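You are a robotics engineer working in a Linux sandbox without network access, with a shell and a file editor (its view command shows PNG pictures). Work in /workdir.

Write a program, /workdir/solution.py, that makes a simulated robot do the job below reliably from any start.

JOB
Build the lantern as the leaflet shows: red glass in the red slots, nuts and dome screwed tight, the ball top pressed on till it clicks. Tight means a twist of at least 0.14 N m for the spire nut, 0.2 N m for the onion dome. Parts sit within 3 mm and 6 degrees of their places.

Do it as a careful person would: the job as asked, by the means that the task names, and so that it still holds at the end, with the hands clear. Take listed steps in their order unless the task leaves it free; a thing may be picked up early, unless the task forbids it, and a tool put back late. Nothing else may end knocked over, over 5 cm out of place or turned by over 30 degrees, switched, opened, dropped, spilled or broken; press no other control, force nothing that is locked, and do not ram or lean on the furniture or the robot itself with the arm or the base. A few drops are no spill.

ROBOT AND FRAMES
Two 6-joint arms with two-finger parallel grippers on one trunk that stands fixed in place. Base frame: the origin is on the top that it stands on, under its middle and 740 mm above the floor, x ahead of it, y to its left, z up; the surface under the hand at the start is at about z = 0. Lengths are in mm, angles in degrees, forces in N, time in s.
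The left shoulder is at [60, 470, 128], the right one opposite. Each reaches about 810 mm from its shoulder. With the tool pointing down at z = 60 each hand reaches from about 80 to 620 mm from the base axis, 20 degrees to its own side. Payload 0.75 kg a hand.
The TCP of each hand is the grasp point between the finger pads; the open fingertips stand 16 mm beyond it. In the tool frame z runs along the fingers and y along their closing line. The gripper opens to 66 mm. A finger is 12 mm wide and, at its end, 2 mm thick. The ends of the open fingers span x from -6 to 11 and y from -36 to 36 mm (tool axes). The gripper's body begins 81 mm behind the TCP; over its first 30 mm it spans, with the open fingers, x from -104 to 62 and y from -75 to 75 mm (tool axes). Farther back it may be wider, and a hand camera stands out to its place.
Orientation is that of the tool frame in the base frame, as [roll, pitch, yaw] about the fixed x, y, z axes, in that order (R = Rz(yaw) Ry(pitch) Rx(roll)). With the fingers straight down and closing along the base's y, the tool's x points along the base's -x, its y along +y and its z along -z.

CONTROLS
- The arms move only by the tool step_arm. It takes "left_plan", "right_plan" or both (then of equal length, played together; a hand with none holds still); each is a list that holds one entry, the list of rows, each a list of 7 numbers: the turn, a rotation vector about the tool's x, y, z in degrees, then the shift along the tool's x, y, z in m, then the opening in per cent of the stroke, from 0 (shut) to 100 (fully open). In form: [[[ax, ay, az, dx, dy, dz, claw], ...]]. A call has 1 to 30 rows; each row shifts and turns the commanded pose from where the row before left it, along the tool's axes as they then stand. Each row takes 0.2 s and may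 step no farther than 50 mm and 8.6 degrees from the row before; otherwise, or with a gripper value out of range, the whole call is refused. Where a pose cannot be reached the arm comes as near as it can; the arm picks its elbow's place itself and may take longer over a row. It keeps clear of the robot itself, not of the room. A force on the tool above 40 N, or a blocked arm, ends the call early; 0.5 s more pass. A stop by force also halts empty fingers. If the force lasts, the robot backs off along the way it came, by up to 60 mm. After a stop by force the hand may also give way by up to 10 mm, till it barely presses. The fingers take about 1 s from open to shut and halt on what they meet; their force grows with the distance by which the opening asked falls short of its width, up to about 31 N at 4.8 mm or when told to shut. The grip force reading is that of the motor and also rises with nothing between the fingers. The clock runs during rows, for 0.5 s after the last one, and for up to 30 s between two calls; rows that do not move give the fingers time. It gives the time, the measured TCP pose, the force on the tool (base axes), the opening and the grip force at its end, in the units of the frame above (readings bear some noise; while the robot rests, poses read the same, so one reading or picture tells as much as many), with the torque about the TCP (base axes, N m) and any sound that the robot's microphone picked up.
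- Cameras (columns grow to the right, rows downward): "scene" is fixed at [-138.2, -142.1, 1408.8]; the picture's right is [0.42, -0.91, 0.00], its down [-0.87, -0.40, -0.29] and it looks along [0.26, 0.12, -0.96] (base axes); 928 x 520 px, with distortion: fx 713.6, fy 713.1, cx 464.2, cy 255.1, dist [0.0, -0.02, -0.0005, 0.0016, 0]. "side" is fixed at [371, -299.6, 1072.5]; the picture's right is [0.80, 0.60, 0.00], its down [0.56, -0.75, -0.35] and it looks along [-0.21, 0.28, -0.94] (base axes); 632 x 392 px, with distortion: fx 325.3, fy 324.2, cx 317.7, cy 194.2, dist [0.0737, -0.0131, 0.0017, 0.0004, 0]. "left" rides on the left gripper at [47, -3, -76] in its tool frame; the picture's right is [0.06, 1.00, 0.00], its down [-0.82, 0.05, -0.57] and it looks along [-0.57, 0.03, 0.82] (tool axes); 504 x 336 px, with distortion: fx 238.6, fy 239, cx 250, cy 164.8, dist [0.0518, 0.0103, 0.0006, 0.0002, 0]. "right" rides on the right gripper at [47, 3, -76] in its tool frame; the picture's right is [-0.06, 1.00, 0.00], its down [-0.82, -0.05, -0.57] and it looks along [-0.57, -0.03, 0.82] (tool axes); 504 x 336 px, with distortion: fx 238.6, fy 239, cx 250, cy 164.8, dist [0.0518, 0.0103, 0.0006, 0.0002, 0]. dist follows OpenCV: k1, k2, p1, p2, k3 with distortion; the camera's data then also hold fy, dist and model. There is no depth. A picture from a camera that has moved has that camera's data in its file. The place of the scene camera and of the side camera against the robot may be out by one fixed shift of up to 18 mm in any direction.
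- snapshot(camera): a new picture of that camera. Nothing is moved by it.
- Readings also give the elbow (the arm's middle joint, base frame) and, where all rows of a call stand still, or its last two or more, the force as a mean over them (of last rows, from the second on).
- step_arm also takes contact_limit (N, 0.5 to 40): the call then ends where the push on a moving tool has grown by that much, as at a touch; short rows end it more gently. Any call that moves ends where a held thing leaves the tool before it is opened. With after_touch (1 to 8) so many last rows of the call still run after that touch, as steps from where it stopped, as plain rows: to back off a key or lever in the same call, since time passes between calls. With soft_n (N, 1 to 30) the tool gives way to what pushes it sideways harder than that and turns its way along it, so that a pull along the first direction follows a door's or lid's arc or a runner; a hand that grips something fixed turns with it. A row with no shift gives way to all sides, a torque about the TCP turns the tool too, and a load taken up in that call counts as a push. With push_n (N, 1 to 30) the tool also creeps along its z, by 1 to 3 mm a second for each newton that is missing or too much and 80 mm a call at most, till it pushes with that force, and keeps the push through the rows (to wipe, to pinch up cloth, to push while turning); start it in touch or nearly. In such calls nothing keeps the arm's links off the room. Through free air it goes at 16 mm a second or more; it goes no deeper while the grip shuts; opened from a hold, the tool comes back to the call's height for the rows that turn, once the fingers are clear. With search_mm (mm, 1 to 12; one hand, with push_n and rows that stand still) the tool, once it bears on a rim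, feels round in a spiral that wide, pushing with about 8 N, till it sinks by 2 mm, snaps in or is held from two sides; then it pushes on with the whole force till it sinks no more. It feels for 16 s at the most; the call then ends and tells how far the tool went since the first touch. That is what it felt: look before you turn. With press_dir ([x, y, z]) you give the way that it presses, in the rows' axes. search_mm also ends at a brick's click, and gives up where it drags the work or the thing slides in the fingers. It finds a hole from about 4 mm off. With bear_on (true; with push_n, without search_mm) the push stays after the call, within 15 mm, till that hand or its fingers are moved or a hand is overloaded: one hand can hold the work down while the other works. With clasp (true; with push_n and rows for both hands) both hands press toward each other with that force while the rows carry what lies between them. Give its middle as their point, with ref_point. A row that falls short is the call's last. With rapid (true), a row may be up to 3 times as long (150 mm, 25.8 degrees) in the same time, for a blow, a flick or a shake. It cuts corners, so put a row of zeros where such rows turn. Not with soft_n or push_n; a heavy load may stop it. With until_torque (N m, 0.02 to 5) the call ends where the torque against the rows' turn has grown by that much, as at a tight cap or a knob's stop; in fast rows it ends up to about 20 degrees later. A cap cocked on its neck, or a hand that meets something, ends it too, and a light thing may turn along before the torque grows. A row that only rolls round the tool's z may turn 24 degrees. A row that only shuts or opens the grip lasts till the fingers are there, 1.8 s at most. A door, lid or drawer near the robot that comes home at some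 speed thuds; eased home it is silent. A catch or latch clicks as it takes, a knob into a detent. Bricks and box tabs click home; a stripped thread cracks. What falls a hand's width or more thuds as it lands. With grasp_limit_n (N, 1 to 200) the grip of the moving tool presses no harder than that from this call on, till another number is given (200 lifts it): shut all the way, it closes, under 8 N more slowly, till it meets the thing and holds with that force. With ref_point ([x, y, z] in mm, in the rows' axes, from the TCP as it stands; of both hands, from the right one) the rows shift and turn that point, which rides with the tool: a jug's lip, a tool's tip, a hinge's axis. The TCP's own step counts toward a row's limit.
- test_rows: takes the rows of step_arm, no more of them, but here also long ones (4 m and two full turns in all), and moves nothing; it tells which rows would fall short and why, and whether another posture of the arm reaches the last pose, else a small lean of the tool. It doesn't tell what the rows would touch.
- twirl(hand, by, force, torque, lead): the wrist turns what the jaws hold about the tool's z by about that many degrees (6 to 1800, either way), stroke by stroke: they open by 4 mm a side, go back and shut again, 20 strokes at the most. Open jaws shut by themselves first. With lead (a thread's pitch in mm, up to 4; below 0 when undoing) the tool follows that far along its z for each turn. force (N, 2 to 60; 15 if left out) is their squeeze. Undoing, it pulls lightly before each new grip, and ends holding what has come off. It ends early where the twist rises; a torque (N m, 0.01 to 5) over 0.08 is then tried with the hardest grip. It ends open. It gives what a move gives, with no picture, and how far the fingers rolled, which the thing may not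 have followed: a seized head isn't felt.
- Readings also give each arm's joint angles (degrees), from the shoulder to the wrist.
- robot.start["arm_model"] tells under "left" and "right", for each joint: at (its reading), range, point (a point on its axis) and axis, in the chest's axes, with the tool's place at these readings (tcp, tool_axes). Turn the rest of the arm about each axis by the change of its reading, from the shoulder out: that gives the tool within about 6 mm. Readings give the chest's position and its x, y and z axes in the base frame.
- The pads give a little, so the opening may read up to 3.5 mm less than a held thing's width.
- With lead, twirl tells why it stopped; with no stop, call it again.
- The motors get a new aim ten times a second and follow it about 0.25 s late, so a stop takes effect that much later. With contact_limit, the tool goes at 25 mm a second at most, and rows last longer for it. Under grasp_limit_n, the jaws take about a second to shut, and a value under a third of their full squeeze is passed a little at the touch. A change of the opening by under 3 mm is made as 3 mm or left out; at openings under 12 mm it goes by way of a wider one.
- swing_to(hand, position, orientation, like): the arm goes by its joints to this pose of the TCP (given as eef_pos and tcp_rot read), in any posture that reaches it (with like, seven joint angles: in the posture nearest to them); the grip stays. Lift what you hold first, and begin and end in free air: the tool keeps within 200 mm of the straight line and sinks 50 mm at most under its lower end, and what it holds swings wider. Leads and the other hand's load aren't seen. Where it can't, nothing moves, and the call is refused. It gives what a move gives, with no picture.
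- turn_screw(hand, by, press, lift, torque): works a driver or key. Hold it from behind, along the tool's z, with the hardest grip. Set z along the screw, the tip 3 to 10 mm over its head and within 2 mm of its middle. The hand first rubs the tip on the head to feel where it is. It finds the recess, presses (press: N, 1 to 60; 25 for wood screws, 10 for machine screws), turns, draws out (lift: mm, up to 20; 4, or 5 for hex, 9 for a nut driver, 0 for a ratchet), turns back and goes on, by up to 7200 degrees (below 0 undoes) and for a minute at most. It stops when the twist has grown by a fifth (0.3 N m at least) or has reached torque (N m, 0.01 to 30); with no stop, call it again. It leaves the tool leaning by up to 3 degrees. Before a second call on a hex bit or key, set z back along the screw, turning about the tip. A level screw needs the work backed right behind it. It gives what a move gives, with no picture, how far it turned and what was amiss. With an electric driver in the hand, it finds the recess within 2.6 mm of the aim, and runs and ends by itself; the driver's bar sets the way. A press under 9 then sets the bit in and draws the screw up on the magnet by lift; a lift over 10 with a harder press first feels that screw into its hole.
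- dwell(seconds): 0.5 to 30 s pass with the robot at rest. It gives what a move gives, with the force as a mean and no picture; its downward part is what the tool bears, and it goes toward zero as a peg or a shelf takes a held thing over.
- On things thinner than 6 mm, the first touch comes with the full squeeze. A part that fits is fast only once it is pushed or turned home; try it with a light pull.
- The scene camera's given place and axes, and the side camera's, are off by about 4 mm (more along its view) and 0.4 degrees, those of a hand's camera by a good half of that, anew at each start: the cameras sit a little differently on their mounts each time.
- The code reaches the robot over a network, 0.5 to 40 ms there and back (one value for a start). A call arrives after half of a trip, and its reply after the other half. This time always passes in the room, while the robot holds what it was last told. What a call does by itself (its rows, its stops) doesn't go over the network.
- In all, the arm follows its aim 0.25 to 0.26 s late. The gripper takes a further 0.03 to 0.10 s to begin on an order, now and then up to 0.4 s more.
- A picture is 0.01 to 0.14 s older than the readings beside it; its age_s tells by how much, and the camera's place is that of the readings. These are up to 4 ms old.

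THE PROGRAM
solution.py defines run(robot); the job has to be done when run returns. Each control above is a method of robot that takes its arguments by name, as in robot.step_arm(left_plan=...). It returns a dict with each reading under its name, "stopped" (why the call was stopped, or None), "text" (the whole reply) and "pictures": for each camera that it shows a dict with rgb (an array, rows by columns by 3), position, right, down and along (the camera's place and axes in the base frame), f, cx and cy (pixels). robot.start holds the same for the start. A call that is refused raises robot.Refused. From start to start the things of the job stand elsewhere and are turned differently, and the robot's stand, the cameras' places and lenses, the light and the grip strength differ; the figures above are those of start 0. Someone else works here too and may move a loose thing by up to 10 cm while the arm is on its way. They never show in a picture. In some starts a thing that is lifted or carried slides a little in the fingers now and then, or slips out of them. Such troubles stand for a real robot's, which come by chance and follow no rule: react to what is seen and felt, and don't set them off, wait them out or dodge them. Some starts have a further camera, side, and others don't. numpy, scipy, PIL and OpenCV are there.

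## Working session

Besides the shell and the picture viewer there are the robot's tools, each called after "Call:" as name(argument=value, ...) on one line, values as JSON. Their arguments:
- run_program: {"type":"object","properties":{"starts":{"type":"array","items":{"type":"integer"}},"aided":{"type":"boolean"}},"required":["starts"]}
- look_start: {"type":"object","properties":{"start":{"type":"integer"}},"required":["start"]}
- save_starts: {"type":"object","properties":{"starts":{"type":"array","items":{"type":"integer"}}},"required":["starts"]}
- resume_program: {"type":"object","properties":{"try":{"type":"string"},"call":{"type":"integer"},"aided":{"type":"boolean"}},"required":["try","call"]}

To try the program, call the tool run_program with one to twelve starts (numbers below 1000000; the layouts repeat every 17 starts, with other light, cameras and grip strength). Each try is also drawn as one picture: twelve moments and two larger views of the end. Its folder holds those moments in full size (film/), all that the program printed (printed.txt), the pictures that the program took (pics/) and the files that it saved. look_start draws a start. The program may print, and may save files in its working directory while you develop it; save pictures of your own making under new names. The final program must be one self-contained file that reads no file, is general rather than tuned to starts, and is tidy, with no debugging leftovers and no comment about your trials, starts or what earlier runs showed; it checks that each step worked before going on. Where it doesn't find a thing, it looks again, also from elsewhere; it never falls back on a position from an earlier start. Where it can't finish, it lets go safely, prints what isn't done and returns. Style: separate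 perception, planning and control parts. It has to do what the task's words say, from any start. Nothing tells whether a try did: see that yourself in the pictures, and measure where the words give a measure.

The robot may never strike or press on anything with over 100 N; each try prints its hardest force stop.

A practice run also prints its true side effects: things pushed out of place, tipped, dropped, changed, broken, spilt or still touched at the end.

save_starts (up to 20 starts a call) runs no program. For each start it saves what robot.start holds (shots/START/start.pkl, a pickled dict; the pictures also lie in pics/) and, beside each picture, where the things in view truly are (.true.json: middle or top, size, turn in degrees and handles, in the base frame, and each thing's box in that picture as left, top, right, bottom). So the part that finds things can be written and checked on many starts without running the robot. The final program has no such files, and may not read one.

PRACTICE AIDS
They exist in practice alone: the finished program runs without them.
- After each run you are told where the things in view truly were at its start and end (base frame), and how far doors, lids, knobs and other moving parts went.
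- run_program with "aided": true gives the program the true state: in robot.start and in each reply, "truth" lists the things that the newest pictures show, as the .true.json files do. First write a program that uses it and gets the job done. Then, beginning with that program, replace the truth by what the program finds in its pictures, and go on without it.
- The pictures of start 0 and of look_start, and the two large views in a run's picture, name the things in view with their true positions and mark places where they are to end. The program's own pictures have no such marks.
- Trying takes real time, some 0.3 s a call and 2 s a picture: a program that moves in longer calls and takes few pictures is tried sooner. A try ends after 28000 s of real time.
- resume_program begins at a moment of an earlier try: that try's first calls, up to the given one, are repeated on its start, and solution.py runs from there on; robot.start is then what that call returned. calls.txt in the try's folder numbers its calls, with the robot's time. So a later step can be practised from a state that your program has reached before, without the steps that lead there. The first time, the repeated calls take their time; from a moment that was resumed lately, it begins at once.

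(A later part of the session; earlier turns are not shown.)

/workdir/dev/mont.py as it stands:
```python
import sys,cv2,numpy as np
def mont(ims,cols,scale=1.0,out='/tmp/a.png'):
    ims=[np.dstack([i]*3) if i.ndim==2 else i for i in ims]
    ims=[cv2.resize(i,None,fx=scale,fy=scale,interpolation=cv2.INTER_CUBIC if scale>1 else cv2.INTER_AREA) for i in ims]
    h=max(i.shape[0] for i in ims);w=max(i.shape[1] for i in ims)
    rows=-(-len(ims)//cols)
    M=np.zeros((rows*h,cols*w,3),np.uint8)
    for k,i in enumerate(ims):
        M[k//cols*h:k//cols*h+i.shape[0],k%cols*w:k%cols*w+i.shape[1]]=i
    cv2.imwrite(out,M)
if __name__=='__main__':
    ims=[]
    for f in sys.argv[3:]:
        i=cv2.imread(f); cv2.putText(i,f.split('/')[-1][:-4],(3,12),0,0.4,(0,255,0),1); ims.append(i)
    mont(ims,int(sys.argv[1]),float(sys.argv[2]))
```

View /tmp/a.png

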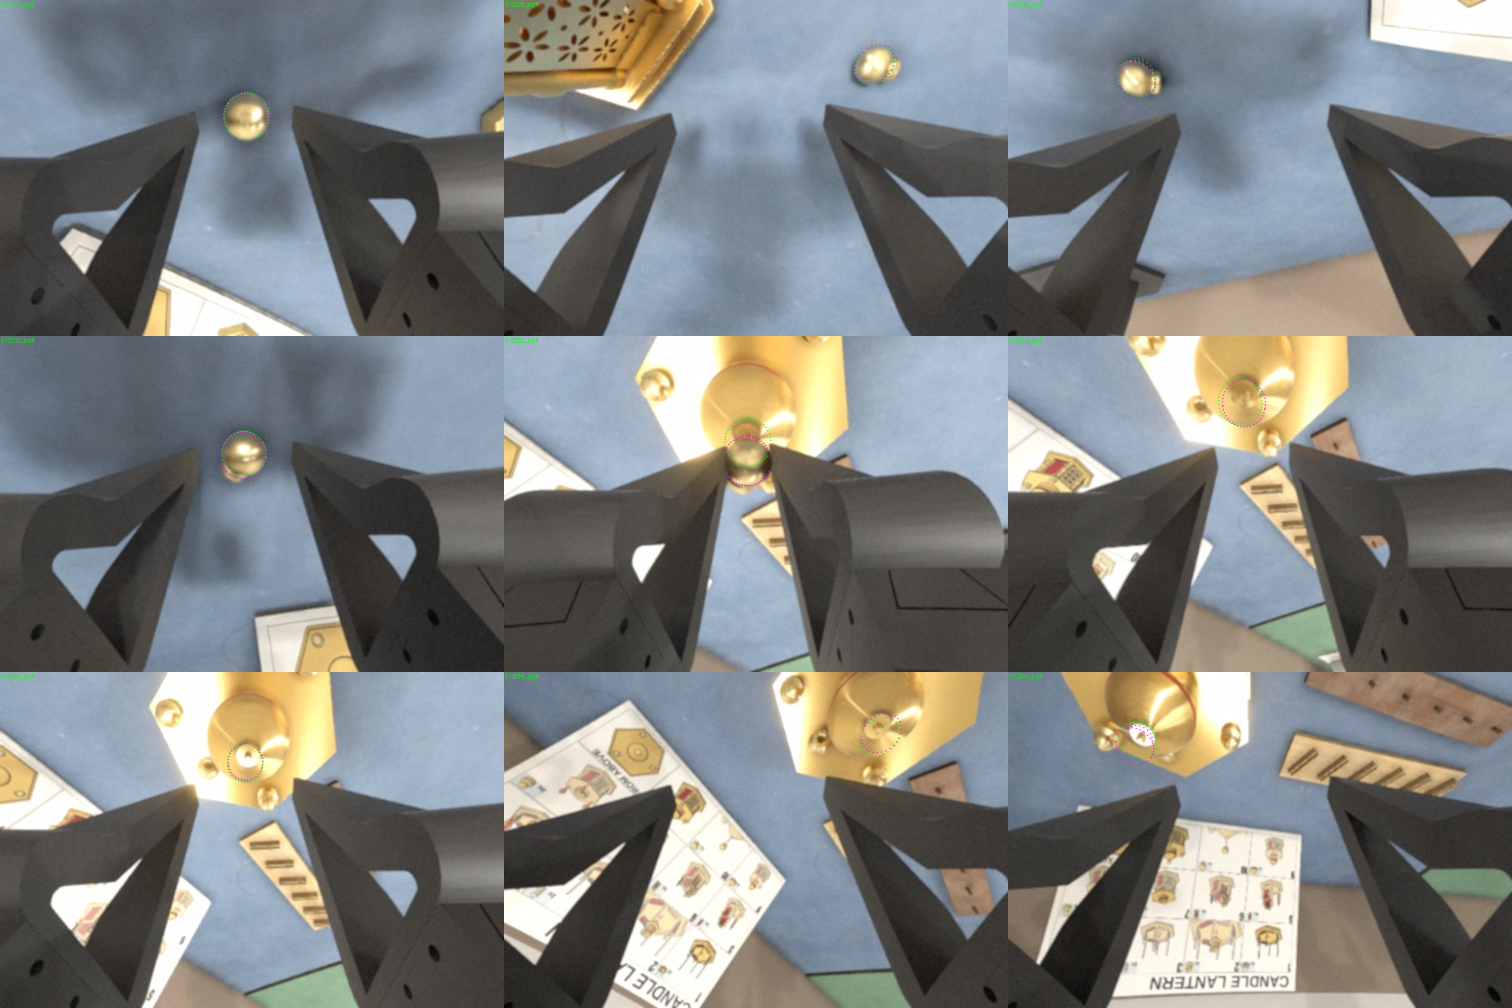

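View /workdir/runs/033_start59/film.png

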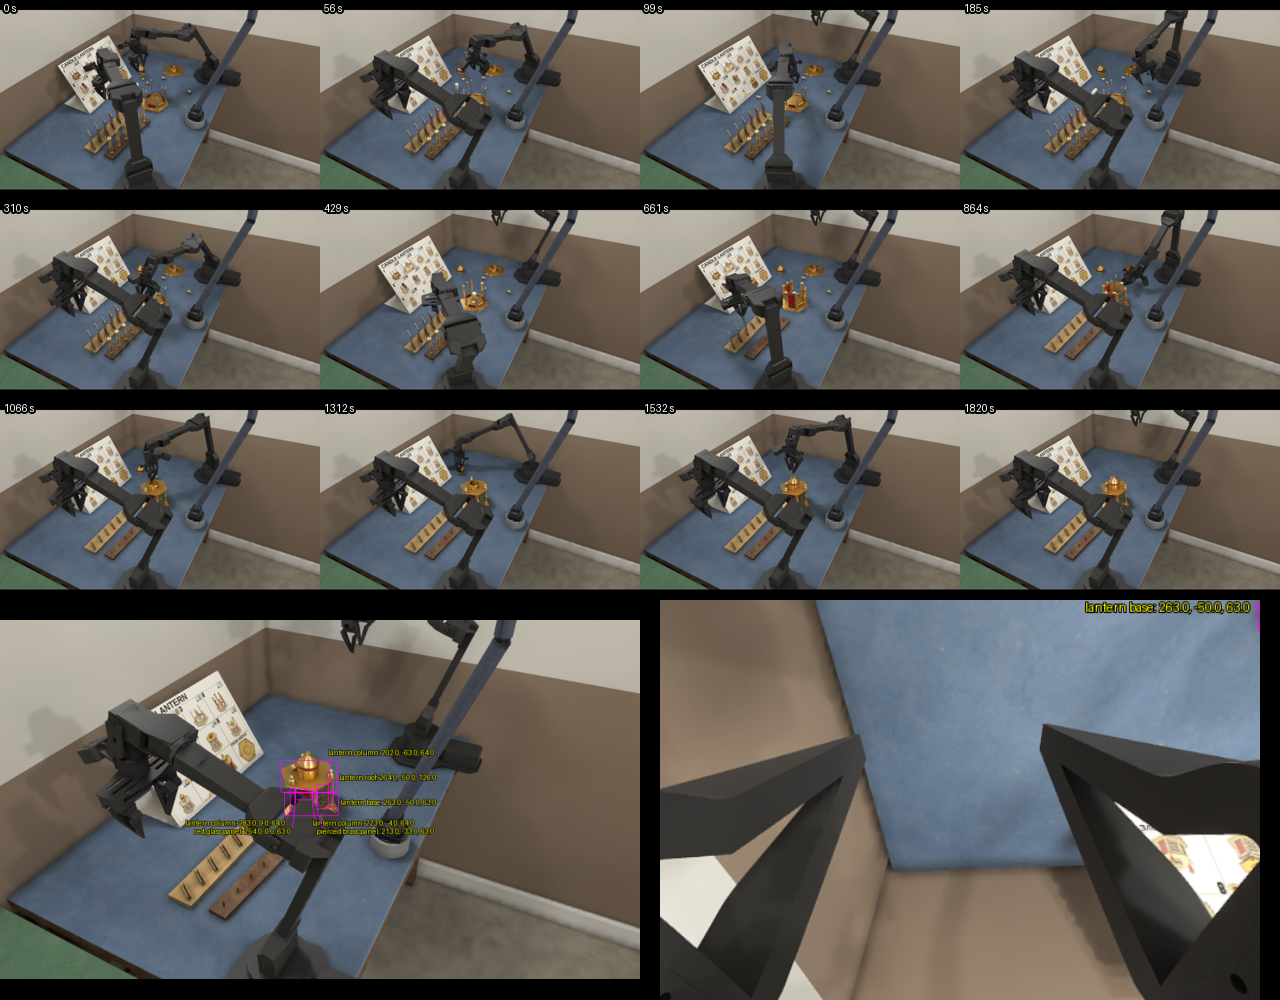

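```bash
cd /workdir && cat src/h_lookout.py; grep -n "" runs/033_start59/trace.txt | sed -n '1268,$p' | grep -v " fit \|review" | cut -c1-220 | head -40
```

```text
# ======================================================================================
# Skills: looking
# ======================================================================================

SCAN = [(70, 370, 270, 15, 0), (68, 320, 300, -10, 0), (62, 255, 265, -20, 0), (10, 220, 265, -15, 0),
        (12, 330, 300, -8, 0), (12, 370, 270, 20, 0), (42, 380, 270, 10, 0), (60, 365, 255, 10, 150)]
LEAST_MATCH, LEAST_LIKENESS = 0.26, 1.08


def seat_play(kind):
    """By how much a part may be off its place while it sits there; a panel can lean in its slot."""
    return (1, 0.5, 1.5, 2.5, 0.5, 0.2) if kind is PANEL else (1, 1, 1.5, 0.7, 0.7, 0.5)


def strays(part):
    """Covariances for a panel that may have gone down beside its slot and turned there; none for other parts."""
    return [np.diag([2, 6, 0.5, 3, 1, yaw]) ** 2 for yaw in (2, 12) if part.kind is PANEL]


def is_astray(world, part, place):
    """Whether a part is a panel whose foot stands beside its slot."""
    return part.kind is PANEL and abs((inverse(place.pose(world)) @ world.pose(part))[1, 3]) > 2.7


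class Lookout:
    """Finds things with the hand cameras and keeps the world up to date."""

    def __init__(self, robot):
        self.world = World(robot.start)
        self.arms = [Arm(robot, self.world, side) for side in ("left", "right")]
        for arm in self.arms:
            arm.resync()

    def park(self, arm):
        if np.abs(arm.hand.q - PARKED).max() > 12:
            arm.travel(arm.kinematics.forward(PARKED), still=0)

    def use(self, arm):
        """Gets the other arm out of this one's way, unless that holds something."""
        for other in self.arms:
            if other is not arm and not self.world.children(other.hand):
                self.park(other)
        return arm

    def observe(self, view, thing, *spreads, mover=None):
        """Fits a thing to a view and tells how well it matches, or 0; where it does, the world is updated.

        The spreads are covariances of moves that it, or the mover that it stands on, may have made; the likelier ones first.
        """
        best, merit, moved = None, -np.inf, None
        lever = adjoint(self.world.relative(mover or thing, thing))
        for spread in spreads or [np.zeros((6, 6))]:
            fit = self.world.fit(view, thing, lever @ spread @ lever.T)
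            if fit and fit.cost < 30 and fit.match - 0.004 * fit.cost > merit + 0.05 + 2 / fit.count:
                best, merit, moved = fit, fit.match - 0.004 * fit.cost, spread
        trace_fit(self.world, view, thing, best, [s is moved for s in spreads])
        if best is None or best.match < LEAST_MATCH:
            return 0.0
        self.world.loosen(mover or thing, moved)
        self.world.absorb(view, thing, best)
        return best.match

    @staticmethod
    def go(arm, T):
        """Brings an empty hand to a pose; tells whether it got there."""
        try:
            arm.travel(T, FULL_OPENING)
        except Failure as failure:
            print(f"Trouble: {failure}.")
            return False
        return True

    def look_from(self, arm, T):
        """A list with the view from a tool pose, or an empty one where the arm doesn't get there."""
        return [arm.view()] if T is not None and self.go(arm, T) else []

    def scan(self, swing=0.0):
        """Pictures of the whole table from high above."""
        views = []
        for arm in self.arms:
            if self.world.children(arm.hand):
                continue
            self.use(arm)
            foot, inward = arm.kinematics.shoulder * (1, 1, 0), -np.sign(arm.kinematics.shoulder[1])
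            for direction, radius, height, tilt, roll in SCAN:
                direction, roll = inward * (direction + swing), inward * (roll + swing)
                views += self.look_from(arm, pose(foot + polar(radius, direction, height)) @ pointing(direction, tilt, roll))
        return views

    def eyes(self, views):
        return [self.world.pose(view.hand.camera, view)[:3, 3] for view in views]

    def close_views(self, point, distance, slants, without=(), radius=12.0):
        """Pictures from several sides of what is within a radius of a point."""
        views = []
        nearest = sorted(self.arms, key=lambda a: np.linalg.norm(a.kinematics.shoulder - point) + 80 * self.is_parked(a))
        arm = self.use(next(a for a in nearest if not self.world.children(a.hand)))
        space = Space(self.world, arm.hand, FULL_OPENING)
        for slant in slants:
            options = (viewpoint(space, point, distance * k, slant, self.eyes(views), without, radius=radius)
                       for k in (1, 1.3, 1.7, 2.2))
            views += self.look_from(arm, next((T for T in options if T is not None), None))
        return views

    def post_watcher(self, holder, point, sweep, unlike):
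        """Brings the other arm to where it sees a point under the holder from the side; returns it, or None."""
        arm = next(arm for arm in self.arms if arm is not holder)
        space = Space(self.world, arm.hand, FULL_OPENING, sweep=sweep)
        for distance in (175, 215, 270, 340):
            T = viewpoint(space, point, distance, 52, unlike, self.world.children(holder.hand))
            if T is not None and self.go(arm, T):
                return arm
        return None

    @staticmethod
    def is_parked(arm):
        return np.abs(arm.hand.q - PARKED).max() < 12

    def find_base(self, base, views):
        """Finds the base in single views, as the arms' errors are not known yet."""
        candidates = [(score, view, T) for view in views
                      for score, T in Survey(self.world, [view], TABLE_AREA, 5).candidates(BASE, BASE.shape, 2)]
        rough, fits = np.diag([5, 5, 8, 2, 2, 3]) ** 2, []
        for score, view, T in sorted(candidates, key=lambda c: -c[0])[:12]:
            self.world.put(base, None, T, np.zeros(6))
            fit = locate(view.picture, BASE.shape, self.world.relative(base, view.hand.camera, view), rough,
                         self.world.in_view(view, [base]))
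            trace("base candidate", score, T[:2, 3], fit and fit.match, fit and fit.count)
            if fit and fit.match > LEAST_MATCH:
                fits.append((fit.match * min(fit.count, 500) ** 0.3, view, T, fit))
        base.lost = True
        if fits:
            _, view, T, fit = max(fits, key=lambda f: f[0])
            self.world.put(base, None, T, level_spread(T, 25, 5, lean=0.05))
            self.world.absorb(view, base, fit)
        return not base.lost

    def find_surroundings(self, leaflet, views):
        """Notes the leaflet and the walls, which the arms have to keep clear of."""
        leaflet.lost = True
        score, T = Survey(self.world, views, TABLE_AREA, 5).candidates(LEAFLET, LEAFLET.shape)[0]
        trace("leaflet", score, T[:2, 3], heading(T[:, 0]))
        if score > 0.3:
            self.world.put(leaflet, None, T, np.zeros(6))

    def calibrate(self, arm, base):
        """Learns a hand's errors from pictures of the base at many angles."""
        self.use(arm)
        views, way = [], 1 if arm.hand.q[5] < 0 else -1
        for roll, distance, slant in ((0, 260, 15), (-55, 220, 35), (-110, 230, 10), (-160, 220, 30),
                                      (-30, 200, 45), (50, 230, 5), (110, 210, 40), (160, 230, 15)):
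            centre = carry(self.world.pose(base), (0, 0, 45))
            space = Space(self.world, arm.hand, FULL_OPENING)
            T = viewpoint(space, centre, distance, slant, self.eyes(views), [base], way * roll)
            views += [view for view in self.look_from(arm, T) if self.observe(view, base)]
        return views

    def find_first(self, base, leaflet):
        """Finds the base and calibrates both hands on it; returns the views from above and those of the base."""
        for swing in (0, 8, -8):
            base.lost = True
            views = self.scan(swing)
            if self.find_base(base, views):
                self.find_surroundings(leaflet, views)
                close = [self.calibrate(arm, base) for arm in self.arms[::-1]]
                if min(map(len, close)) >= 4:
                    close = sum(close, [])
                    self.resolve_sixth_turn(base, close[::3])
                    self.find_surroundings(leaflet, views + close)
                    return views, close
        raise DeadEnd("can't make out the base")

    def resolve_sixth_turn(self, thing, views):
        gain = sixth_turn_gain(self.world, views, thing)
        trace("sixth turn gain", thing.kind.name, gain)
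        if gain > 0:
            T = self.world.pose(thing) @ turn(2, 60)
            self.world.put(thing, None, T, level_spread(T, 2, 1, lean=0.05))
            for view in views:
                self.observe(view, thing)

    def settle_on(self, thing, T, views):
        """Puts a found thing into the world and fits it to the views that show it best; without a match it stays lost."""
        big, shape = is_big(thing.kind.shape), self.world.assembly(thing)
        known = thing.rest[:2, 3].any() and self.world.children(thing)
        if known:
            change = heading(T[:, 0]) - heading(thing.rest[:, 0])
            T = T @ turn(2, wrap(change, 60 if thing.kind is BASE else 180) - change)
        self.world.put(thing, None, T, level_spread(T, 4 if big else 2, 2 if big else 10))
        shown = [view for view in views if overlap(self.world, view, shape, T, [thing, *self.world.children(thing)])]
        shown.sort(key=lambda view: np.linalg.norm(self.world.relative(thing, view.hand.camera, view)[:3, 3]))
        seen = [view for view in shown[:4] if self.observe(view, thing)]
        thing.lost = not seen
        if seen and thing.kind.period == 120 and not known:
            self.resolve_sixth_turn(thing, seen)

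    def discover_big(self, things, views, area):
        """Finds lost big things, the plainest first, so that no two are taken for one."""
        things = list(things)
        while things:
            survey = Survey(self.world, views, area, 4)
            score, T, thing = max(((*survey.candidates(t.kind, t.kind.shape)[0], t) for t in things), key=lambda c: c[0])
            trace("big", thing.kind.name, score, T[:2, 3])
            if score > 0.55:
                self.settle_on(thing, T, views)
            things.remove(thing)

    def identify(self, point, things, views):
        """Which of some lost small things the views show near a point, if any; it is put into the world."""
        options, survey = [], Survey(self.world, views, (point[:2] - 85, point[:2] + 85), 1.0)
        for kind in {SOCKET, CANDLE, NUT, DOME, BALL, *(thing.kind for thing in things)}:
            for _, T in survey.candidates(kind, kind.shape, around=point):
                if any((overlap(self.world, view, kind.shape, T) or 0) > 0.5 for view in views):
                    options.append((*likeness(self.world, views, kind, T), kind))
        trace("identify", point, [(k.name, round(s, 2), round(T[2, 2])) for s, T, k in sorted(options, key=lambda o: -o[0])[:3]])
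        score, T, kind = max(options, key=lambda option: option[0], default=(0, None, None))
        thing = next((thing for thing in things if thing.kind is kind), None)
        if thing and score > LEAST_LIKENESS:
            self.world.put(thing, None, T, level_spread(T, 1, 4))
            for view in views:
                self.observe(view, thing)
            return thing
        return None

    def discover_small(self, things, views, area):
        """Looks closely at the patches that may be lost small things; returns those at which none was found."""
        patches, empty = [patch for patch in Survey(self.world, views, area, 2.5).patches() if patch[0] > 0.25], []
        trace("patches", [(round(float(s), 2), *p[:2].round()) for s, p in patches])
        while patches and any(thing.lost for thing in things):
            here = min(self.arms, key=self.is_parked).tool[:3, 3]
            patches.sort(key=lambda patch: np.linalg.norm(patch[1] - here) if patch[0] > 0.8 else 2000 / patch[0])
            _, point = patches.pop(0)
            close = self.close_views(point, 165, (20, 42))
            if not close or not self.identify(point, [thing for thing in things if thing.lost], close):
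                empty.append(point)
        return empty

    def discover_long(self, thing, views, area):
        """Looks closely at what may be a lost long part, however it lies or leans."""
        world, kind, last_seen = self.world, thing.kind, thing.rest
        nearby = on_the_table(world, last_seen[:2, 3] + [(-110,), (110,)])
        guesses = Hunt(world, views, kind, nearby).candidates()[:1] + Hunt(world, views, kind, area).candidates()[:2]
        for score, T in guesses:
            trace("hunt", kind.name, score, carry(T, kind.shape.centre), T[:3, 2])
            if score < 0.04 * np.prod(np.sort(kind.shape.high - kind.shape.low)[1:]):
                continue
            middle = carry(T, kind.shape.centre)
            close = self.close_views(middle, 200, (5, 35, 35), radius=45)
            for score, T in Hunt(world, close, kind, (middle[:2] - 70, middle[:2] + 70)).candidates()[:1]:
                world.put(thing, None, T, (1.5, 1.5, 1.5, 2, 2, 3 * (kind is PANEL)))
                match = np.median([self.observe(view, thing) for view in close])
                shares = [overlap(world, view, kind.shape, world.pose(thing), [thing]) for view in close]
                trace_hunt(world, thing, score, match, shares)
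                if match > 0.37 and min((share for share in shares if share is not None), default=1) > 0.45:
                    flat = laid_flat(kind, world.pose(thing))
                    if flat is not None:
                        world.put(thing, None, flat, level_spread(flat, 1, 1))
                    return
                world.lose(thing)
                thing.rest = last_seen

    def lost(self):
        return [thing for thing in self.world.things if thing.lost and thing.kind is not LEAFLET]

    def review(self, views):
        """Checks the things on the table in new views; one that isn't where they should show it is lost."""
        for thing in self.world.present():
            if thing.parent is not None or thing.kind is LEAFLET:
                continue
            T = self.world.pose(thing)
            if is_big(thing.kind.shape):
                moves = [level_spread(T, shift, yaw, 0, 0) for shift, yaw in ((0.3, 0.2), (5, 3))]
                shown = itertools.islice((view for view in views if self.world.shows(view, thing)), 4)
                signs = [self.observe(view, thing, *moves) > 0 for view in shown]
            else:
                shares = [overlap(self.world, view, thing.kind.shape, T, [thing]) for view in views]
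                signs = [share > 0.3 for share in shares if share is not None]
            trace("review", thing.kind.name, signs)
            if len(signs) > 1 and not any(signs) and thing.kind is not BASE:
                self.world.lose(thing)

    def discover(self, views, area=TABLE_AREA):
        """Finds what it can of the lost things in some views; returns spots that are worth another look."""
        area = on_the_table(self.world, area)
        self.review(views)
        self.discover_big([thing for thing in self.lost() if is_big(thing.kind.shape)], views, area)
        for thing in self.lost():
            if thing.kind.is_long:
                self.discover_long(thing, views, area)
        small = [thing for thing in self.lost() if not is_big(thing.kind.shape) and not thing.kind.is_long]
        return self.discover_small(small, views, area) if small else []

    def look_round(self, point):
        views = self.close_views(point * (1, 1, 0), 300, (10, 25, 25), radius=70)
        self.discover(views, (point[:2] - 300, point[:2] + 300))

    def find(self, places=()):
        """Finds all lost things: round the places where they were last seen, else anywhere on the table."""
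        last_seen, others = list(places), []
        for swing in (8, -8, 0):
            for point in (last_seen + others)[:3]:
                if self.lost():
                    self.look_round(point)
            if not self.lost():
                return
            others = self.discover(self.scan(swing))
        if self.lost():
            raise DeadEnd("can't find: " + ", ".join(thing.kind.name for thing in self.lost()))

    def views_of(self, shape, T, without=()):
        return self.close_views(carry(T, shape.centre), 150 + shape.radius, (20, 35), without, min(shape.radius, 40))

    def confirm(self, thing, views=None):
        """Whether pictures from nearby, these or new ones, show a thing where it is believed to be."""
        T = self.world.pose(thing)
        views = self.views_of(thing.kind.shape, T, [thing, *self.world.children(thing)]) if views is None else views
        for view in views if strays(thing) else ():
            self.observe(view, thing, np.zeros((6, 6)), *strays(thing))
        return np.mean([self.observe(view, thing, level_spread(T, 1, 1)) for view in views] or 0) > 0.45
1274:[1312 1652s] patches []
1290:[1346 1698s] patches []
1297:[1352 1711s] patches []
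1313:[1386 1756s] patches []
1320:[1392 1770s] patches []
1336:[1426 1814s] patches []
1337:[1426 1814s] PRINT Stopped: can't find: ball.
1338:[1427 1820s] PRINT Not fitted: ball
1339:[1427 1820s] CHECKPOINT end call 1427
1340:[1427 1820s] real 2105.20 cpu 156.34 MB 236
```

```bash
cd /workdir && cat src/e_search.py; sed -n 1,106p src/b_parts.py
```

```text
# ======================================================================================
# Perception: searching the table, and telling colours and holes
# ======================================================================================

TABLE_AREA = np.array([(-20.0, -560.0), (780.0, 550.0)])


def is_big(shape):
    return shape.radius > 80


def resting_poses(kind):
    """The ways in which a thing can rest on the table: its pose over the origin, and the yaws that differ."""
    step = np.clip(400 / kind.shape.radius, 2, 15)
    yaws = np.arange(-20, 21, 2) if kind is LEAFLET else np.arange(0, kind.period or 1, step)
    poses = [(np.eye(4), yaws)]
    if kind.lying:
        lying = pose((0, 0, kind.lying)) @ turn(1, 90) @ turn(2, 90 * (kind is PANEL)) @ pose(-kind.shape.centre)
        poses.append((lying, np.arange(0, 360, 15)))
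    return poses


class Survey:
    """Maps of where some views show something other than the table and the things known on it."""

    def __init__(self, world, views, area, cell):
        self.cell, self.layers = cell, {}
        self.grid = np.dstack(np.meshgrid(*[np.arange(low, high, cell) for low, high in np.transpose(area)]))
        self.sources = []
        for view in views:
            picture = view.picture
            pixels = np.dstack(np.meshgrid(np.arange(1, picture.width, 3), np.arange(1, picture.height, 3)))
            hidden = covered(world.in_view(view), picture.rays(pixels), 2000, -2).reshape(pixels.shape[:2])
            hidden = cv2.resize(hidden.astype(np.float32), (picture.width, picture.height)) > 0.2
            seen = ~hidden & ~picture.robot
            self.sources.append((picture, inverse(world.pose(view.hand.camera, view)),
                                 (255 * np.dstack([(1 - picture.table) * seen, seen])).astype(np.uint8)))

    def layer(self, z):
        """How occupied the cells look at this height, and how surely some view shows each of them free."""
        if z not in self.layers:
            points = np.c_[self.grid.reshape(-1, 2), np.full(self.grid[..., 0].size, z)]
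            total, free = np.zeros(self.grid.shape, np.float32), np.zeros(self.grid.shape[:2], np.float32)
            for picture, back, evidence in self.sources:
                local = carry(back, points)
                pixels = np.where(local[:, 2:] > 30, np.clip(picture.project(local), -9, 2000), -9)
                found = sample(evidence, pixels.reshape(self.grid.shape)) / np.float32(255)
                total += found
                free = np.maximum(free, found[..., 1] - found[..., 0])
            self.layers[z] = total[..., 0] / np.maximum(total[..., 1], 1) * (1 - free / 2), np.where(total[..., 1] < 0.5, 0.6, free)
        return self.layers[z]

    def search(self, shape, rest, yaws):
        """For each cell, the best score of the shape resting there, and the yaw that gives it."""
        cloud = carry(rest, shape.cloud)
        slack = 7 if is_big(shape) else 3
        half = int((np.linalg.norm(cloud[:, :2], axis=1).max() + slack + 9) / self.cell) + 1
        flat = np.dstack(np.meshgrid(*[np.arange(-half, half + 1) * self.cell] * 2))
        heights = [3.0] if is_big(shape) else [float(round(share * cloud[:, 2].max())) for share in (0.1, 0.35, 0.6, 0.85)]
        sections = [shape.contains(carry(inverse(rest), np.c_[flat.reshape(-1, 2), np.full(flat[..., 0].size, z)]))
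                    .reshape(flat.shape[:2]).astype(np.float32) for z in heights]
        gap = cv2.distanceTransform((sum(sections) == 0).astype(np.uint8), cv2.DIST_L2, 5) * self.cell
        ring = ((gap > slack) & (gap < slack + 8)).astype(np.float32)
        weights = np.sqrt([section.sum() for section in sections])

        def response(image, template, yaw):
            turned = cv2.warpAffine(template, cv2.getRotationMatrix2D((half, half), -float(yaw), 1), template.shape)
            return cv2.filter2D(image.astype(np.float32), -1, turned / turned.sum(), borderType=cv2.BORDER_CONSTANT)

        scores = np.array([sum(w * response(self.layer(z)[0], section, yaw) for z, section, w in zip(heights, sections, weights) if w)
                           * response(self.layer(heights[0])[1], ring, yaw) for yaw in yaws]) / weights.sum()
        return scores.max(axis=0), yaws[scores.argmax(axis=0)]

    def candidates(self, kind, shape, count=1, around=None):
        """The best places for a thing, as pairs of score and pose, for each way of resting."""
        found = []
        for rest, yaws in resting_poses(kind):
            scores, best_yaws = self.search(shape, rest, yaws)
            if around is not None:
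                scores *= np.linalg.norm(self.grid - around[:2], axis=2) < 25
            for _ in range(count):
                cell = np.unravel_index(scores.argmax(), scores.shape)
                found.append((scores[cell], planar(*self.grid[cell], best_yaws[cell]) @ rest))
                scores[np.linalg.norm(self.grid - self.grid[cell], axis=2) < 0.8 * shape.radius + 10] = 0
        return sorted(found, key=lambda pair: -pair[0])

    def patches(self):
        """The middles of the small occupied patches, each with a score for how well it stands alone."""
        occupied, free = self.layer(8.0)
        mask = cv2.morphologyEx((occupied > 0.5).astype(np.uint8), cv2.MORPH_OPEN, np.ones((3, 3)))
        count, labels = cv2.connectedComponents(mask)
        found = []
        for patch in (labels == k for k in range(1, count)):
            size = patch.sum() * self.cell ** 2
            if 70 < size < 9000:
                gap = cv2.distanceTransform((~patch).astype(np.uint8), cv2.DIST_L2, 5) * self.cell
                alone = np.where(mask, 0, free)[(gap > 3) & (gap < 12)].mean()
                found.append((occupied[patch].mean() * alone * min(size / 150, 1), np.r_[self.grid[patch].mean(axis=0), 10]))
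        return found


class Hunt:
    """A search for a long part that may lie or lean anyhow, by what some views show beside the known things.

    The part counts as a ribbon along its axis: a panel's is flat, a column's faces the camera.
    A guess is a row of its middle, its axis and its direction across.
    """

    INSIDE = np.array(list(itertools.product(np.linspace(-0.9, 0.9, 7), (-0.7, 0, 0.7))))
    SIDES = np.array([[(u, side) for u in np.linspace(-0.9, 0.9, 7)] for side in (-1, 1)])
    ENDS = np.array([[(end, v) for v in (-0.7, 0, 0.7)] for end in (-1, 1)])

    def __init__(self, world, views, kind, area):
        self.kind, self.area, self.rng = kind, np.array(area), np.random.default_rng(0)
        self.half = np.array([kind.shape.centre[2], kind.shape.high[0] if kind is PANEL else 6.5])
        self.survey, self.sources = Survey(world, views, area, 4), []
        self.solids = world.solids()
        table = on_the_table(world, TABLE_AREA)
        for view, (picture, back, evidence) in zip(views, self.survey.sources):
            eye = inverse(back)[:3, 3]
            rays = picture.rays(np.dstack(np.meshgrid(np.arange(picture.width), np.arange(picture.height)))) @ back[:3, :3]
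            ground = eye[:2] + rays[:, :2] * eye[2] / np.maximum(-rays[:, 2:], 1e-3)
            on_table = np.all((ground > table[0]) & (ground < table[1]), axis=1).reshape(evidence.shape[:2])
            stuff = ((2.0 * evidence[..., 0] - evidence[..., 1]) * on_table / 255).astype(np.float32)
            self.sources.append((picture, back, eye, stuff, self.new_edges(picture, world.in_view(view))))

    @staticmethod
    def new_edges(picture, known):
        """The picture's edge map without the edges of the known shapes, for several blurs."""
        mask = np.zeros((picture.height, picture.width), np.float32)
        for k, (shape, T) in enumerate(known):
            x, y = Outline(picture, shape, T, known[:k] + known[k + 1:], 2.0).pixels.round().astype(int).T
            mask[y, x] = 1
        edges = picture.edge_map()[..., :2] * (1 - cv2.dilate(mask, np.ones((5, 5))))[..., None]
        return {blur: cv2.GaussianBlur(edges, (0, 0), blur) * np.float32(np.hypot(1, blur)) for blur in (1.0, 2.0, 4.0)}

    def is_inside(self, guesses):
        """Which of the guesses have their axis run through a known solid."""
        points = (guesses[:, :1] + np.linspace(-0.8, 0.8, 5)[:, None] * self.half[0] * guesses[:, 1:2]).reshape(-1, 3)
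        return within(self.solids, points).reshape(len(guesses), -1).sum(axis=1) > 1

    def scores(self, guesses, blur):
        """The area, in mm^2, of unexplained stuff less that of bare table under each guess, and a bonus for its edges."""
        total = np.zeros(len(guesses))
        for picture, back, eye, stuff, edges in self.sources:
            sight = unit(guesses[:, 0] - eye)
            spans = guesses[:, 1:] * self.half[:, None]
            if self.kind is COLUMN:
                spans[:, 1] = self.half[1] * unit(np.cross(guesses[:, 1], sight))

            def pixels(points):
                local = carry(back, guesses[:, :1] + points.reshape(-1, 2) @ spans).reshape(-1, 3)
                return np.clip(picture.project(local), -9, 2000).reshape(len(guesses), -1, 2)

            area = 4 * np.abs(np.sum(np.cross(spans[:, 0], spans[:, 1]) * sight, axis=1))
            total += area * sample(stuff, pixels(self.INSIDE)).mean(axis=1)
            for lines, span in ((self.SIDES, spans[:, 0]), (self.ENDS, spans[:, 1])):
                at = pixels(lines)
                found = sample(edges[blur], at).reshape(len(guesses), 2, -1, 2).mean(axis=2)
                tx, ty = np.moveaxis(unit(np.diff(at.reshape(len(guesses), 2, -1, 2)[:, :, [0, -1]], axis=2)[:, :, 0]), 2, 0)
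                support = found[..., 0] * (ty * ty - tx * tx) - found[..., 1] * 2 * tx * ty
                total += 10 * np.linalg.norm(np.cross(span, sight), axis=1) * (support - 0.15).sum(axis=1)
        return np.where(self.is_inside(guesses), np.minimum(total, 0), total)

    def rested(self, guesses):
        """The guesses with true axes, raised out of the table."""
        axes = unit(guesses[:, 1])
        across = unit(np.cross(np.cross(axes, guesses[:, 2]), axes))
        drop = np.abs(np.c_[axes[:, 2], across[:, 2] if self.kind is PANEL else np.hypot(*axes[:, :2].T)]) @ self.half
        return np.stack([np.c_[guesses[:, 0, :2], np.maximum(guesses[:, 0, 2], drop + 1.2)], axes, across], axis=1)

    def first_guesses(self, count):
        """Guesses through the cells that look occupied; half of them lie nearly flat."""
        heights, cells = np.array([3.0, 15, 30, 55, 80]), self.survey.grid.reshape(-1, 2)
        weights = np.concatenate([self.survey.layer(z)[0].ravel() for z in heights]).astype(float) ** 3 + 1e-3
        layer, cell = np.divmod(self.rng.choice(len(weights), count, p=weights / weights.sum()), len(cells))
        directions = self.rng.standard_normal((count, 2, 3))
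        directions[::2, :, 2] *= 0.15
        guesses = self.rested(np.concatenate([np.c_[cells[cell], heights[layer]][:, None], directions], axis=1))
        guesses[:, 0] += np.einsum("ij,ijk->ik", self.rng.uniform(-1, 1, (count, 2)) * self.half, guesses[:, 1:])
        return self.rested(guesses)

    def candidates(self):
        """Pairs of score and pose, the best first. Each of the better guesses is bred on by itself."""
        if not self.sources:
            return []
        guesses = self.first_guesses(20000)
        guesses = guesses[np.argsort(-self.scores(guesses, 4.0))[:96]]
        for step, blur, keep in ((9, 4.0, 96), (7, 4.0, 64), (6, 4.0, 48), (4, 2.0, 32), (3, 2.0, 32), (3, 2.0, 24),
                                 (2, 2.0, 16), (2, 1.0, 16), (1.4, 1.0, 12), (1, 1.0, 12), (0.7, 1.0, 12), (0.5, 1.0, 12)):
            brood = np.repeat(guesses[:keep, None], 4000 // keep, axis=1)
            brood[:, 1:] += step * self.rng.standard_normal(brood[:, 1:].shape) / np.r_[1.5, self.half][:, None]
            brood = self.rested(brood.reshape(-1, 3, 3))
            scores = self.scores(brood, blur).reshape(keep, -1)
            order = np.argsort(-scores.max(axis=1))
            guesses = brood.reshape(keep, -1, 3, 3)[order, scores.argmax(axis=1)[order]]
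        found = []
        for score, (middle, axis, across) in zip(np.sort(-scores.max(axis=1)), guesses):
            across = across if self.kind is PANEL else unit(np.cross(np.cross(axis, (0, 1e-6, 1)), axis))
            axis = axis if axis[2] > 0 else -axis
            T = pose(middle - self.half[0] * axis, np.array([across, np.cross(axis, across), axis]).T)
            if all(np.linalg.norm(middle - other[1]) > 6 or abs(axis @ other[2][:3, 2]) < 0.98 for other in found):
                found.append((-score / len(self.sources), middle, T))
        return [(score, T) for score, _, T in found]


def laid_flat(kind, T):
    """The pose of a long part that lies flat on the table, if T is near to one; else None."""
    spans = itertools.product((-22, 22) if kind is PANEL else (0,), (0,), (0, kind.shape.high[2]))
    if carry(T, list(spans))[:, 2].max() > kind.lying + 5:
        return None
    x, y, _ = carry(T, kind.shape.centre)
    return planar(x, y, heading(T[:, 2])) @ resting_poses(kind)[1][0]


def table_edges(world, views):
    """How far the table top reaches ahead and to the right, where walls may stand, and to the left."""
    survey = Survey(world, views, ((150, -760), (860, 700)), 4)
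    xs, ys = survey.grid[0, :, 0], survey.grid[:, 0, 1]
    free = survey.layer(0.0)[1] > 0.8
    along = xs[free[(ys > -500) & (ys < -250)].mean(axis=0) > 0.3]
    across = ys[free[:, (xs > 250) & (xs < 600)].mean(axis=1) > 0.3]
    return along.max(initial=world.far_wall), across.min(initial=world.right_wall), across.max(initial=world.left_edge)


def on_the_table(world, area):
    return np.clip(area, (TABLE_AREA[0, 0], world.right_wall + 15), (world.far_wall - 15, world.left_edge - 15))


def overlap(world, view, shape, T, without=()):
    """How well a shape's silhouette at T agrees with what isn't table in a view, from 0 to 1; None if it's hidden."""
    picture, local = view.picture, inverse(world.pose(view.hand.camera, view)) @ T
    points = carry(local, shape.cloud)
    pixels = picture.project(points[points[:, 2] > 30])
    pixels = pixels[picture.inside(pixels)]
    if len(pixels) < 0.4 * len(points):
        return None
    halo = 8 * picture.focal[0] / np.linalg.norm(carry(local, shape.centre))
    step = max(1.0, np.ptp(pixels, axis=0).max() / 110)
    window = np.dstack(np.meshgrid(*[np.arange(low - halo, high + halo, step)
                                     for low, high in zip(pixels.min(axis=0), pixels.max(axis=0))]))
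    rays, size = picture.rays(window), window.shape[:2]
    body = covered([(shape, local)], rays, 2000).reshape(size)
    seen = picture.inside(window, 0) & ~covered(world.in_view(view, without), rays, 2000, -2).reshape(size)
    if np.sum(body & seen) < 0.4 * body.sum() + 10:
        return None
    near = cv2.distanceTransform((~body).astype(np.uint8), cv2.DIST_L2, 5) * step < halo
    best = 0.0
    for shift in itertools.product((-1.2, 0, 1.2), repeat=2):
        stuff = (1 - sample(picture.table, window + np.multiply(shift, step))) * seen
        best = max(best, np.sum(stuff * body) / (np.sum(body & seen) + np.sum(stuff * (near & ~body))))
    return best


def likeness(world, views, kind, T):
    """How well a thing, fitted near T, explains the views: its overlap plus the match of its edges; and its pose."""
    trial, scores = world.copy(), []
    thing = trial.add(kind)
    trial.put(thing, None, T, level_spread(T, 2, 10))
    for view in views:
        fit = trial.fit(view, thing)
        if fit:
            trial.absorb(view, thing, fit)
        share = overlap(trial, view, kind.shape, trial.pose(thing), [thing])
        scores += [] if share is None else [share + (fit.match if fit else 0)]
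    return np.mean(scores or 0), trial.pose(thing)


def redness(world, views, thing, points):
    """The mean redness of those points of a thing that the views show."""
    values = [np.zeros(1)]
    for view in views:
        local = carry(world.relative(thing, view.hand.camera, view), points)
        pixels = view.picture.project(local)
        seen = (local[:, 2] > 30) & view.picture.inside(pixels) & ~covered(world.in_view(view, [thing]), local, 0.98)
        values.append(sample(view.picture.colours()[1], np.clip(pixels, -9, 2000)[None])[0][seen])
    return np.concatenate(values).mean()


def red_slots(world, views, base):
    """The three red slots: those of odd or those of even number."""
    walls = list(itertools.product(np.arange(-15, 16, 5), (-3, 3), (6, 10)))
    even, odd = [redness(world, views, base, np.vstack([carry(slot_place(k), walls) for k in range(first, 6, 2)]))
                 for first in (0, 1)]
    trace("slots", even, odd)
    return [0, 2, 4] if even > odd else [1, 3, 5]


def red_panels(world, views, panels):
    """The three reddest panels."""
    face = list(itertools.product(np.arange(-10, 11, 5), (0,), np.arange(30, 76, 5)))
    trace("panels", np.array([redness(world, views, panel, face) for panel in panels]))
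    return sorted(panels, key=lambda panel: -redness(world, views, panel, face))[:3]


def sixth_turn_gain(world, views, thing):
    """How much better the base or the roof matches the views when it is turned by a sixth of a turn."""
    gain, tight = 0.0, np.diag([0.5, 0.5, 0.5, 0.2, 0.2, 0.3]) ** 2
    for view in views:
        T, others = world.relative(thing, view.hand.camera, view), world.in_view(view, [thing])
        fits = [refine(view.picture, thing.kind.shape, T @ turn(2, angle), tight, others, np.zeros(6)) for angle in (0, 60)]
        gain += fits[1].match - fits[0].match if all(fits) else 0
    return gain

# ======================================================================================
# The kit and the gripper
# ======================================================================================

PLATE_TOP, SLOT_TOP, COLUMN_TOP, ROOF_TOP = 16.0, 26.0, 112.0, 116.0
LONG_ROD, SHORT_ROD = 125.6, 91.4
DRUM_TOP, DOME_SEAT, NECK_TOP = 20.4, 23.0, 29.4
SHOULDER, SPIKE_TOP = 47.8, 55.6
ROD_CIRCLE = 62.25
SLOT_CIRCLE = ROD_CIRCLE * np.cos(30 * RAD)
RACK_TOP, RACK_PITCH, PEG = 12.0, 50.0, 20.0
FULL_OPENING, FINGERTIP, PAD_MIDDLE = 66.0, 16.0, 3.0
OVER_SHORT_PARTS, OVER_LONG_PARTS = 62.0, 115.0


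class Grip:
    """A way to take a part.

    height: where the pads cross its axis. width: its width there. beyond: how far the fingertips go past that point.
    yaws: the turns about its axis at which it can be taken. play: how much wider the fingers open for it.
    centred: whether it has to lie on the tool's axis, to be screwed, rather than in the middle of the pads.
    aside: how far beside its axis a flat part is taken.
    """

    def __init__(self, height, width, beyond, yaws=range(0, 360, 15), play=22.0, centred=False, aside=0.0):
        self.height, self.width, self.beyond, self.yaws, self.centred, self.aside = height, width, beyond, yaws, centred, aside
        self.opening, self.release = min(width + play, FULL_OPENING), min(width + 12, FULL_OPENING)

    def pose(self, yaw=0.0, tilt=0.0):
        """The tool in the frame of the part; it tilts about the fingers' closing line."""
        middle = 0 if self.centred and tilt == 0 else PAD_MIDDLE
        return (planar(0, 0, yaw, self.height) @ pose((self.aside, 0, 0)) @ turn(1, 180 - tilt)
                @ pose((-middle, 0, self.beyond - FINGERTIP)))


class Kind:
    """A kind of thing.

    period: the turn about its axis after which it looks the same; 0 for a round thing.
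    lying: the height of its axis when it lies on its side.
    spare_grips: grips at its top for where the usual one has no room.
    low_grips: for a long part, the grips that leave its top free for the other hand.
    """

    def __init__(self, name, solids, period=0, grip=None, lying=None, spare_grips=(), low_grips=()):
        self.name, self.shape, self.period, self.grip, self.lying = name, Shape(solids), period, grip, lying
        self.spare_grips, self.low_grips, self.is_long = spare_grips, low_grips, bool(low_grips)


def rod_place(k, z=0.0):
    """The place of a rod on the base; the even ones are long."""
    return turn(2, 60 * k) @ pose((ROD_CIRCLE, 0, z))


def slot_place(k):
    return turn(2, 60 * k + 30) @ planar(SLOT_CIRCLE, 0, 90, PLATE_TOP)


def rack_place(k, yaw=0.0):
    return planar(RACK_PITCH * (k - 2.5), 0, yaw, RACK_TOP)


def slot_walls(T, gap):
    return [box((-20, 20), (side * gap, side * 4), (0, SLOT_TOP - PLATE_TOP), 0.6).moved(T) for side in (-1, 1)]


def base_solids():
    solids = [hexagon(85.6, (0, 8.5)), hexagon(80, (8.5, PLATE_TOP)),
              Lathe([(0, 16), (4.3, 16), (4.3, 21), (0, 21)], weight=0.2)]
    for k in range(6):
        top = SHORT_ROD if k % 2 else LONG_ROD
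        solids.append(Lathe([(0, 16), (2.65, 16), (2.65, top - 0.7), (2, top), (0, top)]).moved(rod_place(k)))
        solids += slot_walls(slot_place(k), 2.4)
    return solids


def column_solid():
    half = [(3.1, 10), (3.1, 1.5), (4.4, 0), (8, 0), (8, 7.5), (6.2, 11.5), (6.2, 37.5), (8, 45)]
    return Lathe(half + [(r, COLUMN_TOP - PLATE_TOP - z) for r, z in half[::-1]])


def roof_solids():
    holes = [Lathe([(3.51, 3.99), (3.51, 4), (3.5, 4), (3.5, 0)]).moved(rod_place(k)) for k in (0, 2, 4)]
    return [hexagon(80.2, (0, 4)), Lathe([(0, 4), (27.8, 4), (27.8, DRUM_TOP), (0, DRUM_TOP)]),
            Lathe([(25.3, DRUM_TOP), (25.3, NECK_TOP), (0, NECK_TOP)], weight=0),
            Lathe([(23.11, NECK_TOP - 0.01), (23.11, NECK_TOP), (23.1, NECK_TOP), (23.1, 0)])] + holes


BASE = Kind("base", base_solids(), 120)
LEAFLET = Kind("leaflet", [Block([(x, y, z) for x, z in ((-85, 0), (85, 0), (70, 270)) for y in (-210, 210)]),
                           box((-85, 110), (-212, 212), (0, 4))], 360)
COLUMN_RACK = Kind("column rack", [box((-150, 150), (-24.8, 24.8), (0, RACK_TOP))]
                   + [Lathe([(0, 0), (2.4, 0), (2.4, PEG), (0, PEG)], weight=0).moved(rack_place(k)) for k in range(6)], 180)
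PANEL_RACK = Kind("panel rack", [box((-150, 150), (-35, 35), (0, RACK_TOP))]
                  + [wall for k in range(6) for wall in slot_walls(rack_place(k, 60), 2.9)], 180)
SOCKET = Kind("socket", [Lathe([(0, 0), (18, 0), (18, 2.8), (15.4, 7.6), (15.4, 27.5), (12.4, 27.5), (12.4, 12)])],
              grip=Grip(23, 30.6, 6))
CANDLE = Kind("candle", [Lathe([(0, 0), (10.9, 0), (10.9, 48), (0, 48)])], grip=Grip(39, 22, 7), lying=10.9)
COLUMN = Kind("column", [column_solid()], grip=Grip(91, 16, 7), lying=8, spare_grips=[Grip(91, 16, 7, play=10)],
              low_grips=[Grip(height, 12.6, 6, play=play) for play in (20, 10) for height in (30, 19)])
PANEL = Kind("panel", [Block([(side * x, y, z) for side in (-1, 1) for y in (-1.2, 1.2)
                              for x, z in ((20.3, 0), (22.3, 2), (22.3, 92), (20.3, 94))])], 180, Grip(83, 2.4, 9, (0, 180)), 1.2,
             spare_grips=[Grip(83, 2.4, 9, (0, 180), 14, aside=aside) for aside in (0, -11, 11, -17, 17)],
             low_grips=[Grip(40, 2.4, -8, (0, 180))] + [Grip(height, 44.6, 5, (90, 270), play)
                                                        for play in (18, 8) for height in (44, 28, 12)])
```

```bash
cd /workdir/runs/033_start59 && ls pics | tail -130 | grep png | head -24 | tr '\n' ' '; python3 ../../dev/mont.py 4 0.75 $(ls pics/*.png | tail -62 | head -20)
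```

```text
549_left.png 553_left.png 556_right.png 559_right.png 571_right.png 574_right.png 582_right.png 586_right.png 589_left.png 592_left.png 597_left.png 602_left.png 605_left.png 611_left.png 615_left.png 617_left.png 620_left.png 625_left.png 629_left.png 632_left.png 638_left.png 643_left.png 645_left.png 648_left.png 
```

View /tmp/a.png

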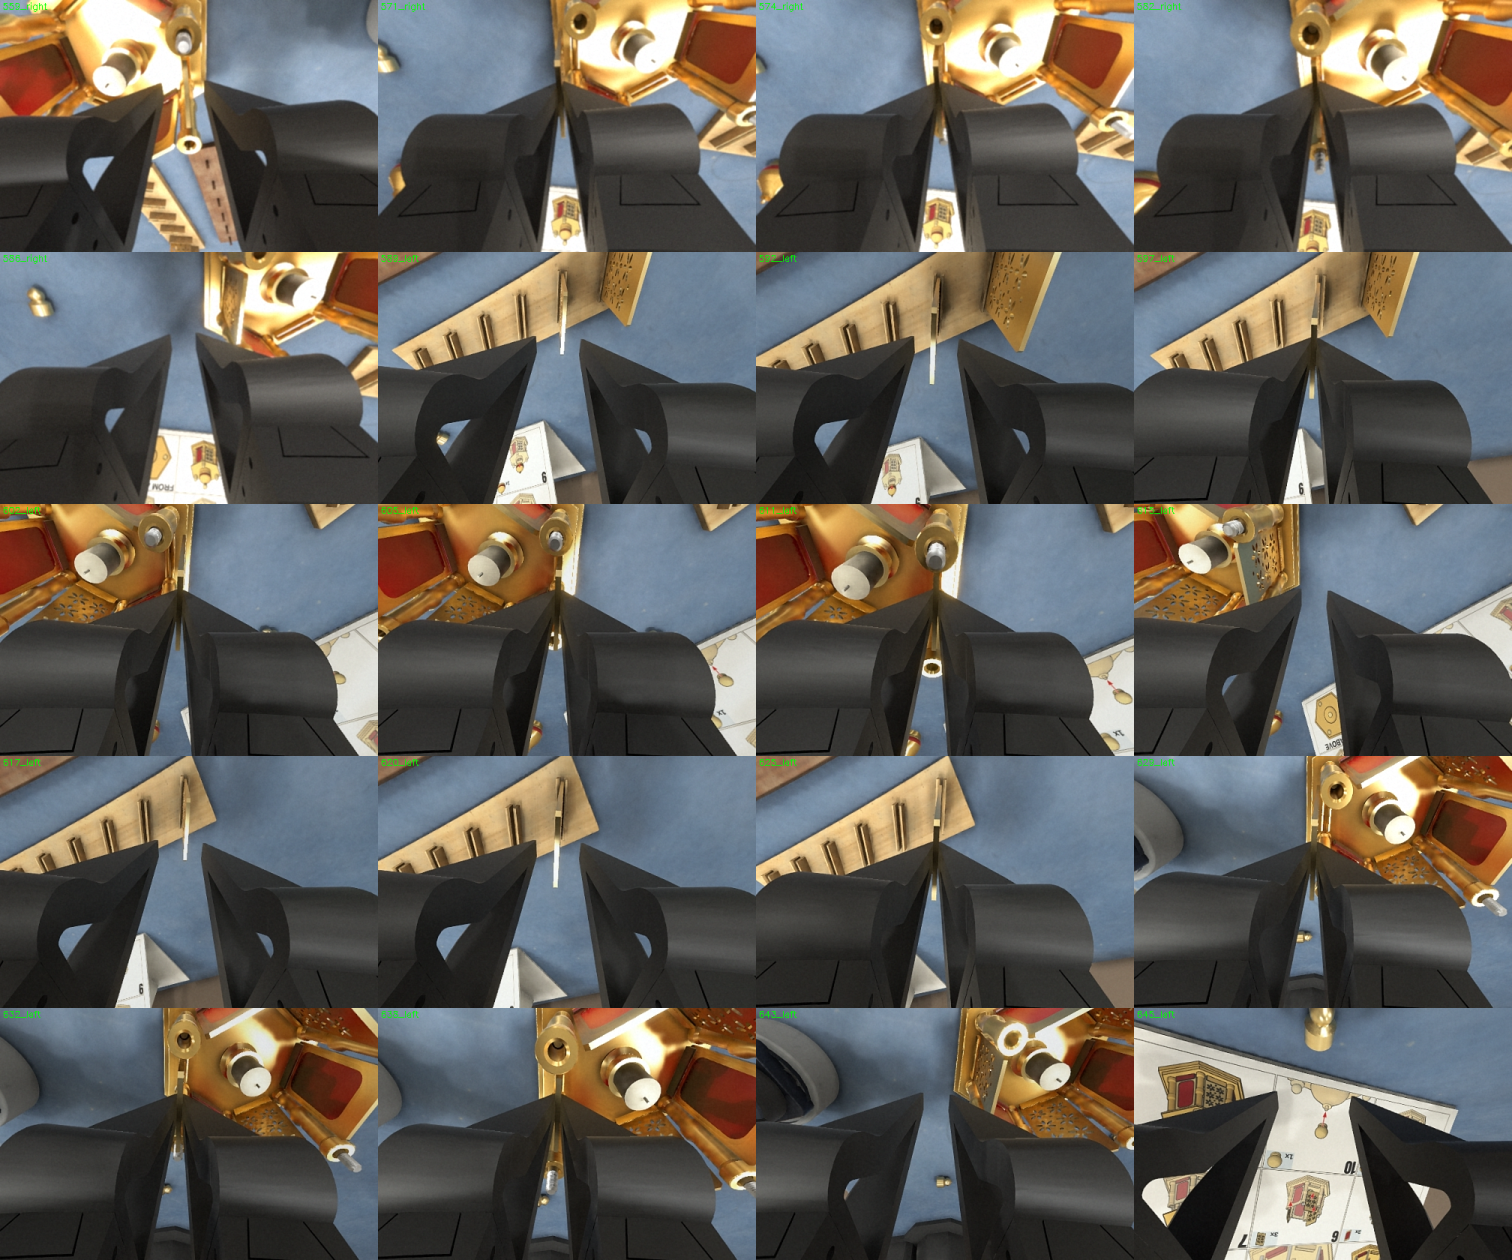

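```bash
cd /workdir/runs/033_start59 && python3 ../../dev/mont.py 4 0.75 $(ls pics/13[0-4]?_*.png | sed -n 4,19p)
```

```text
(no output)
```

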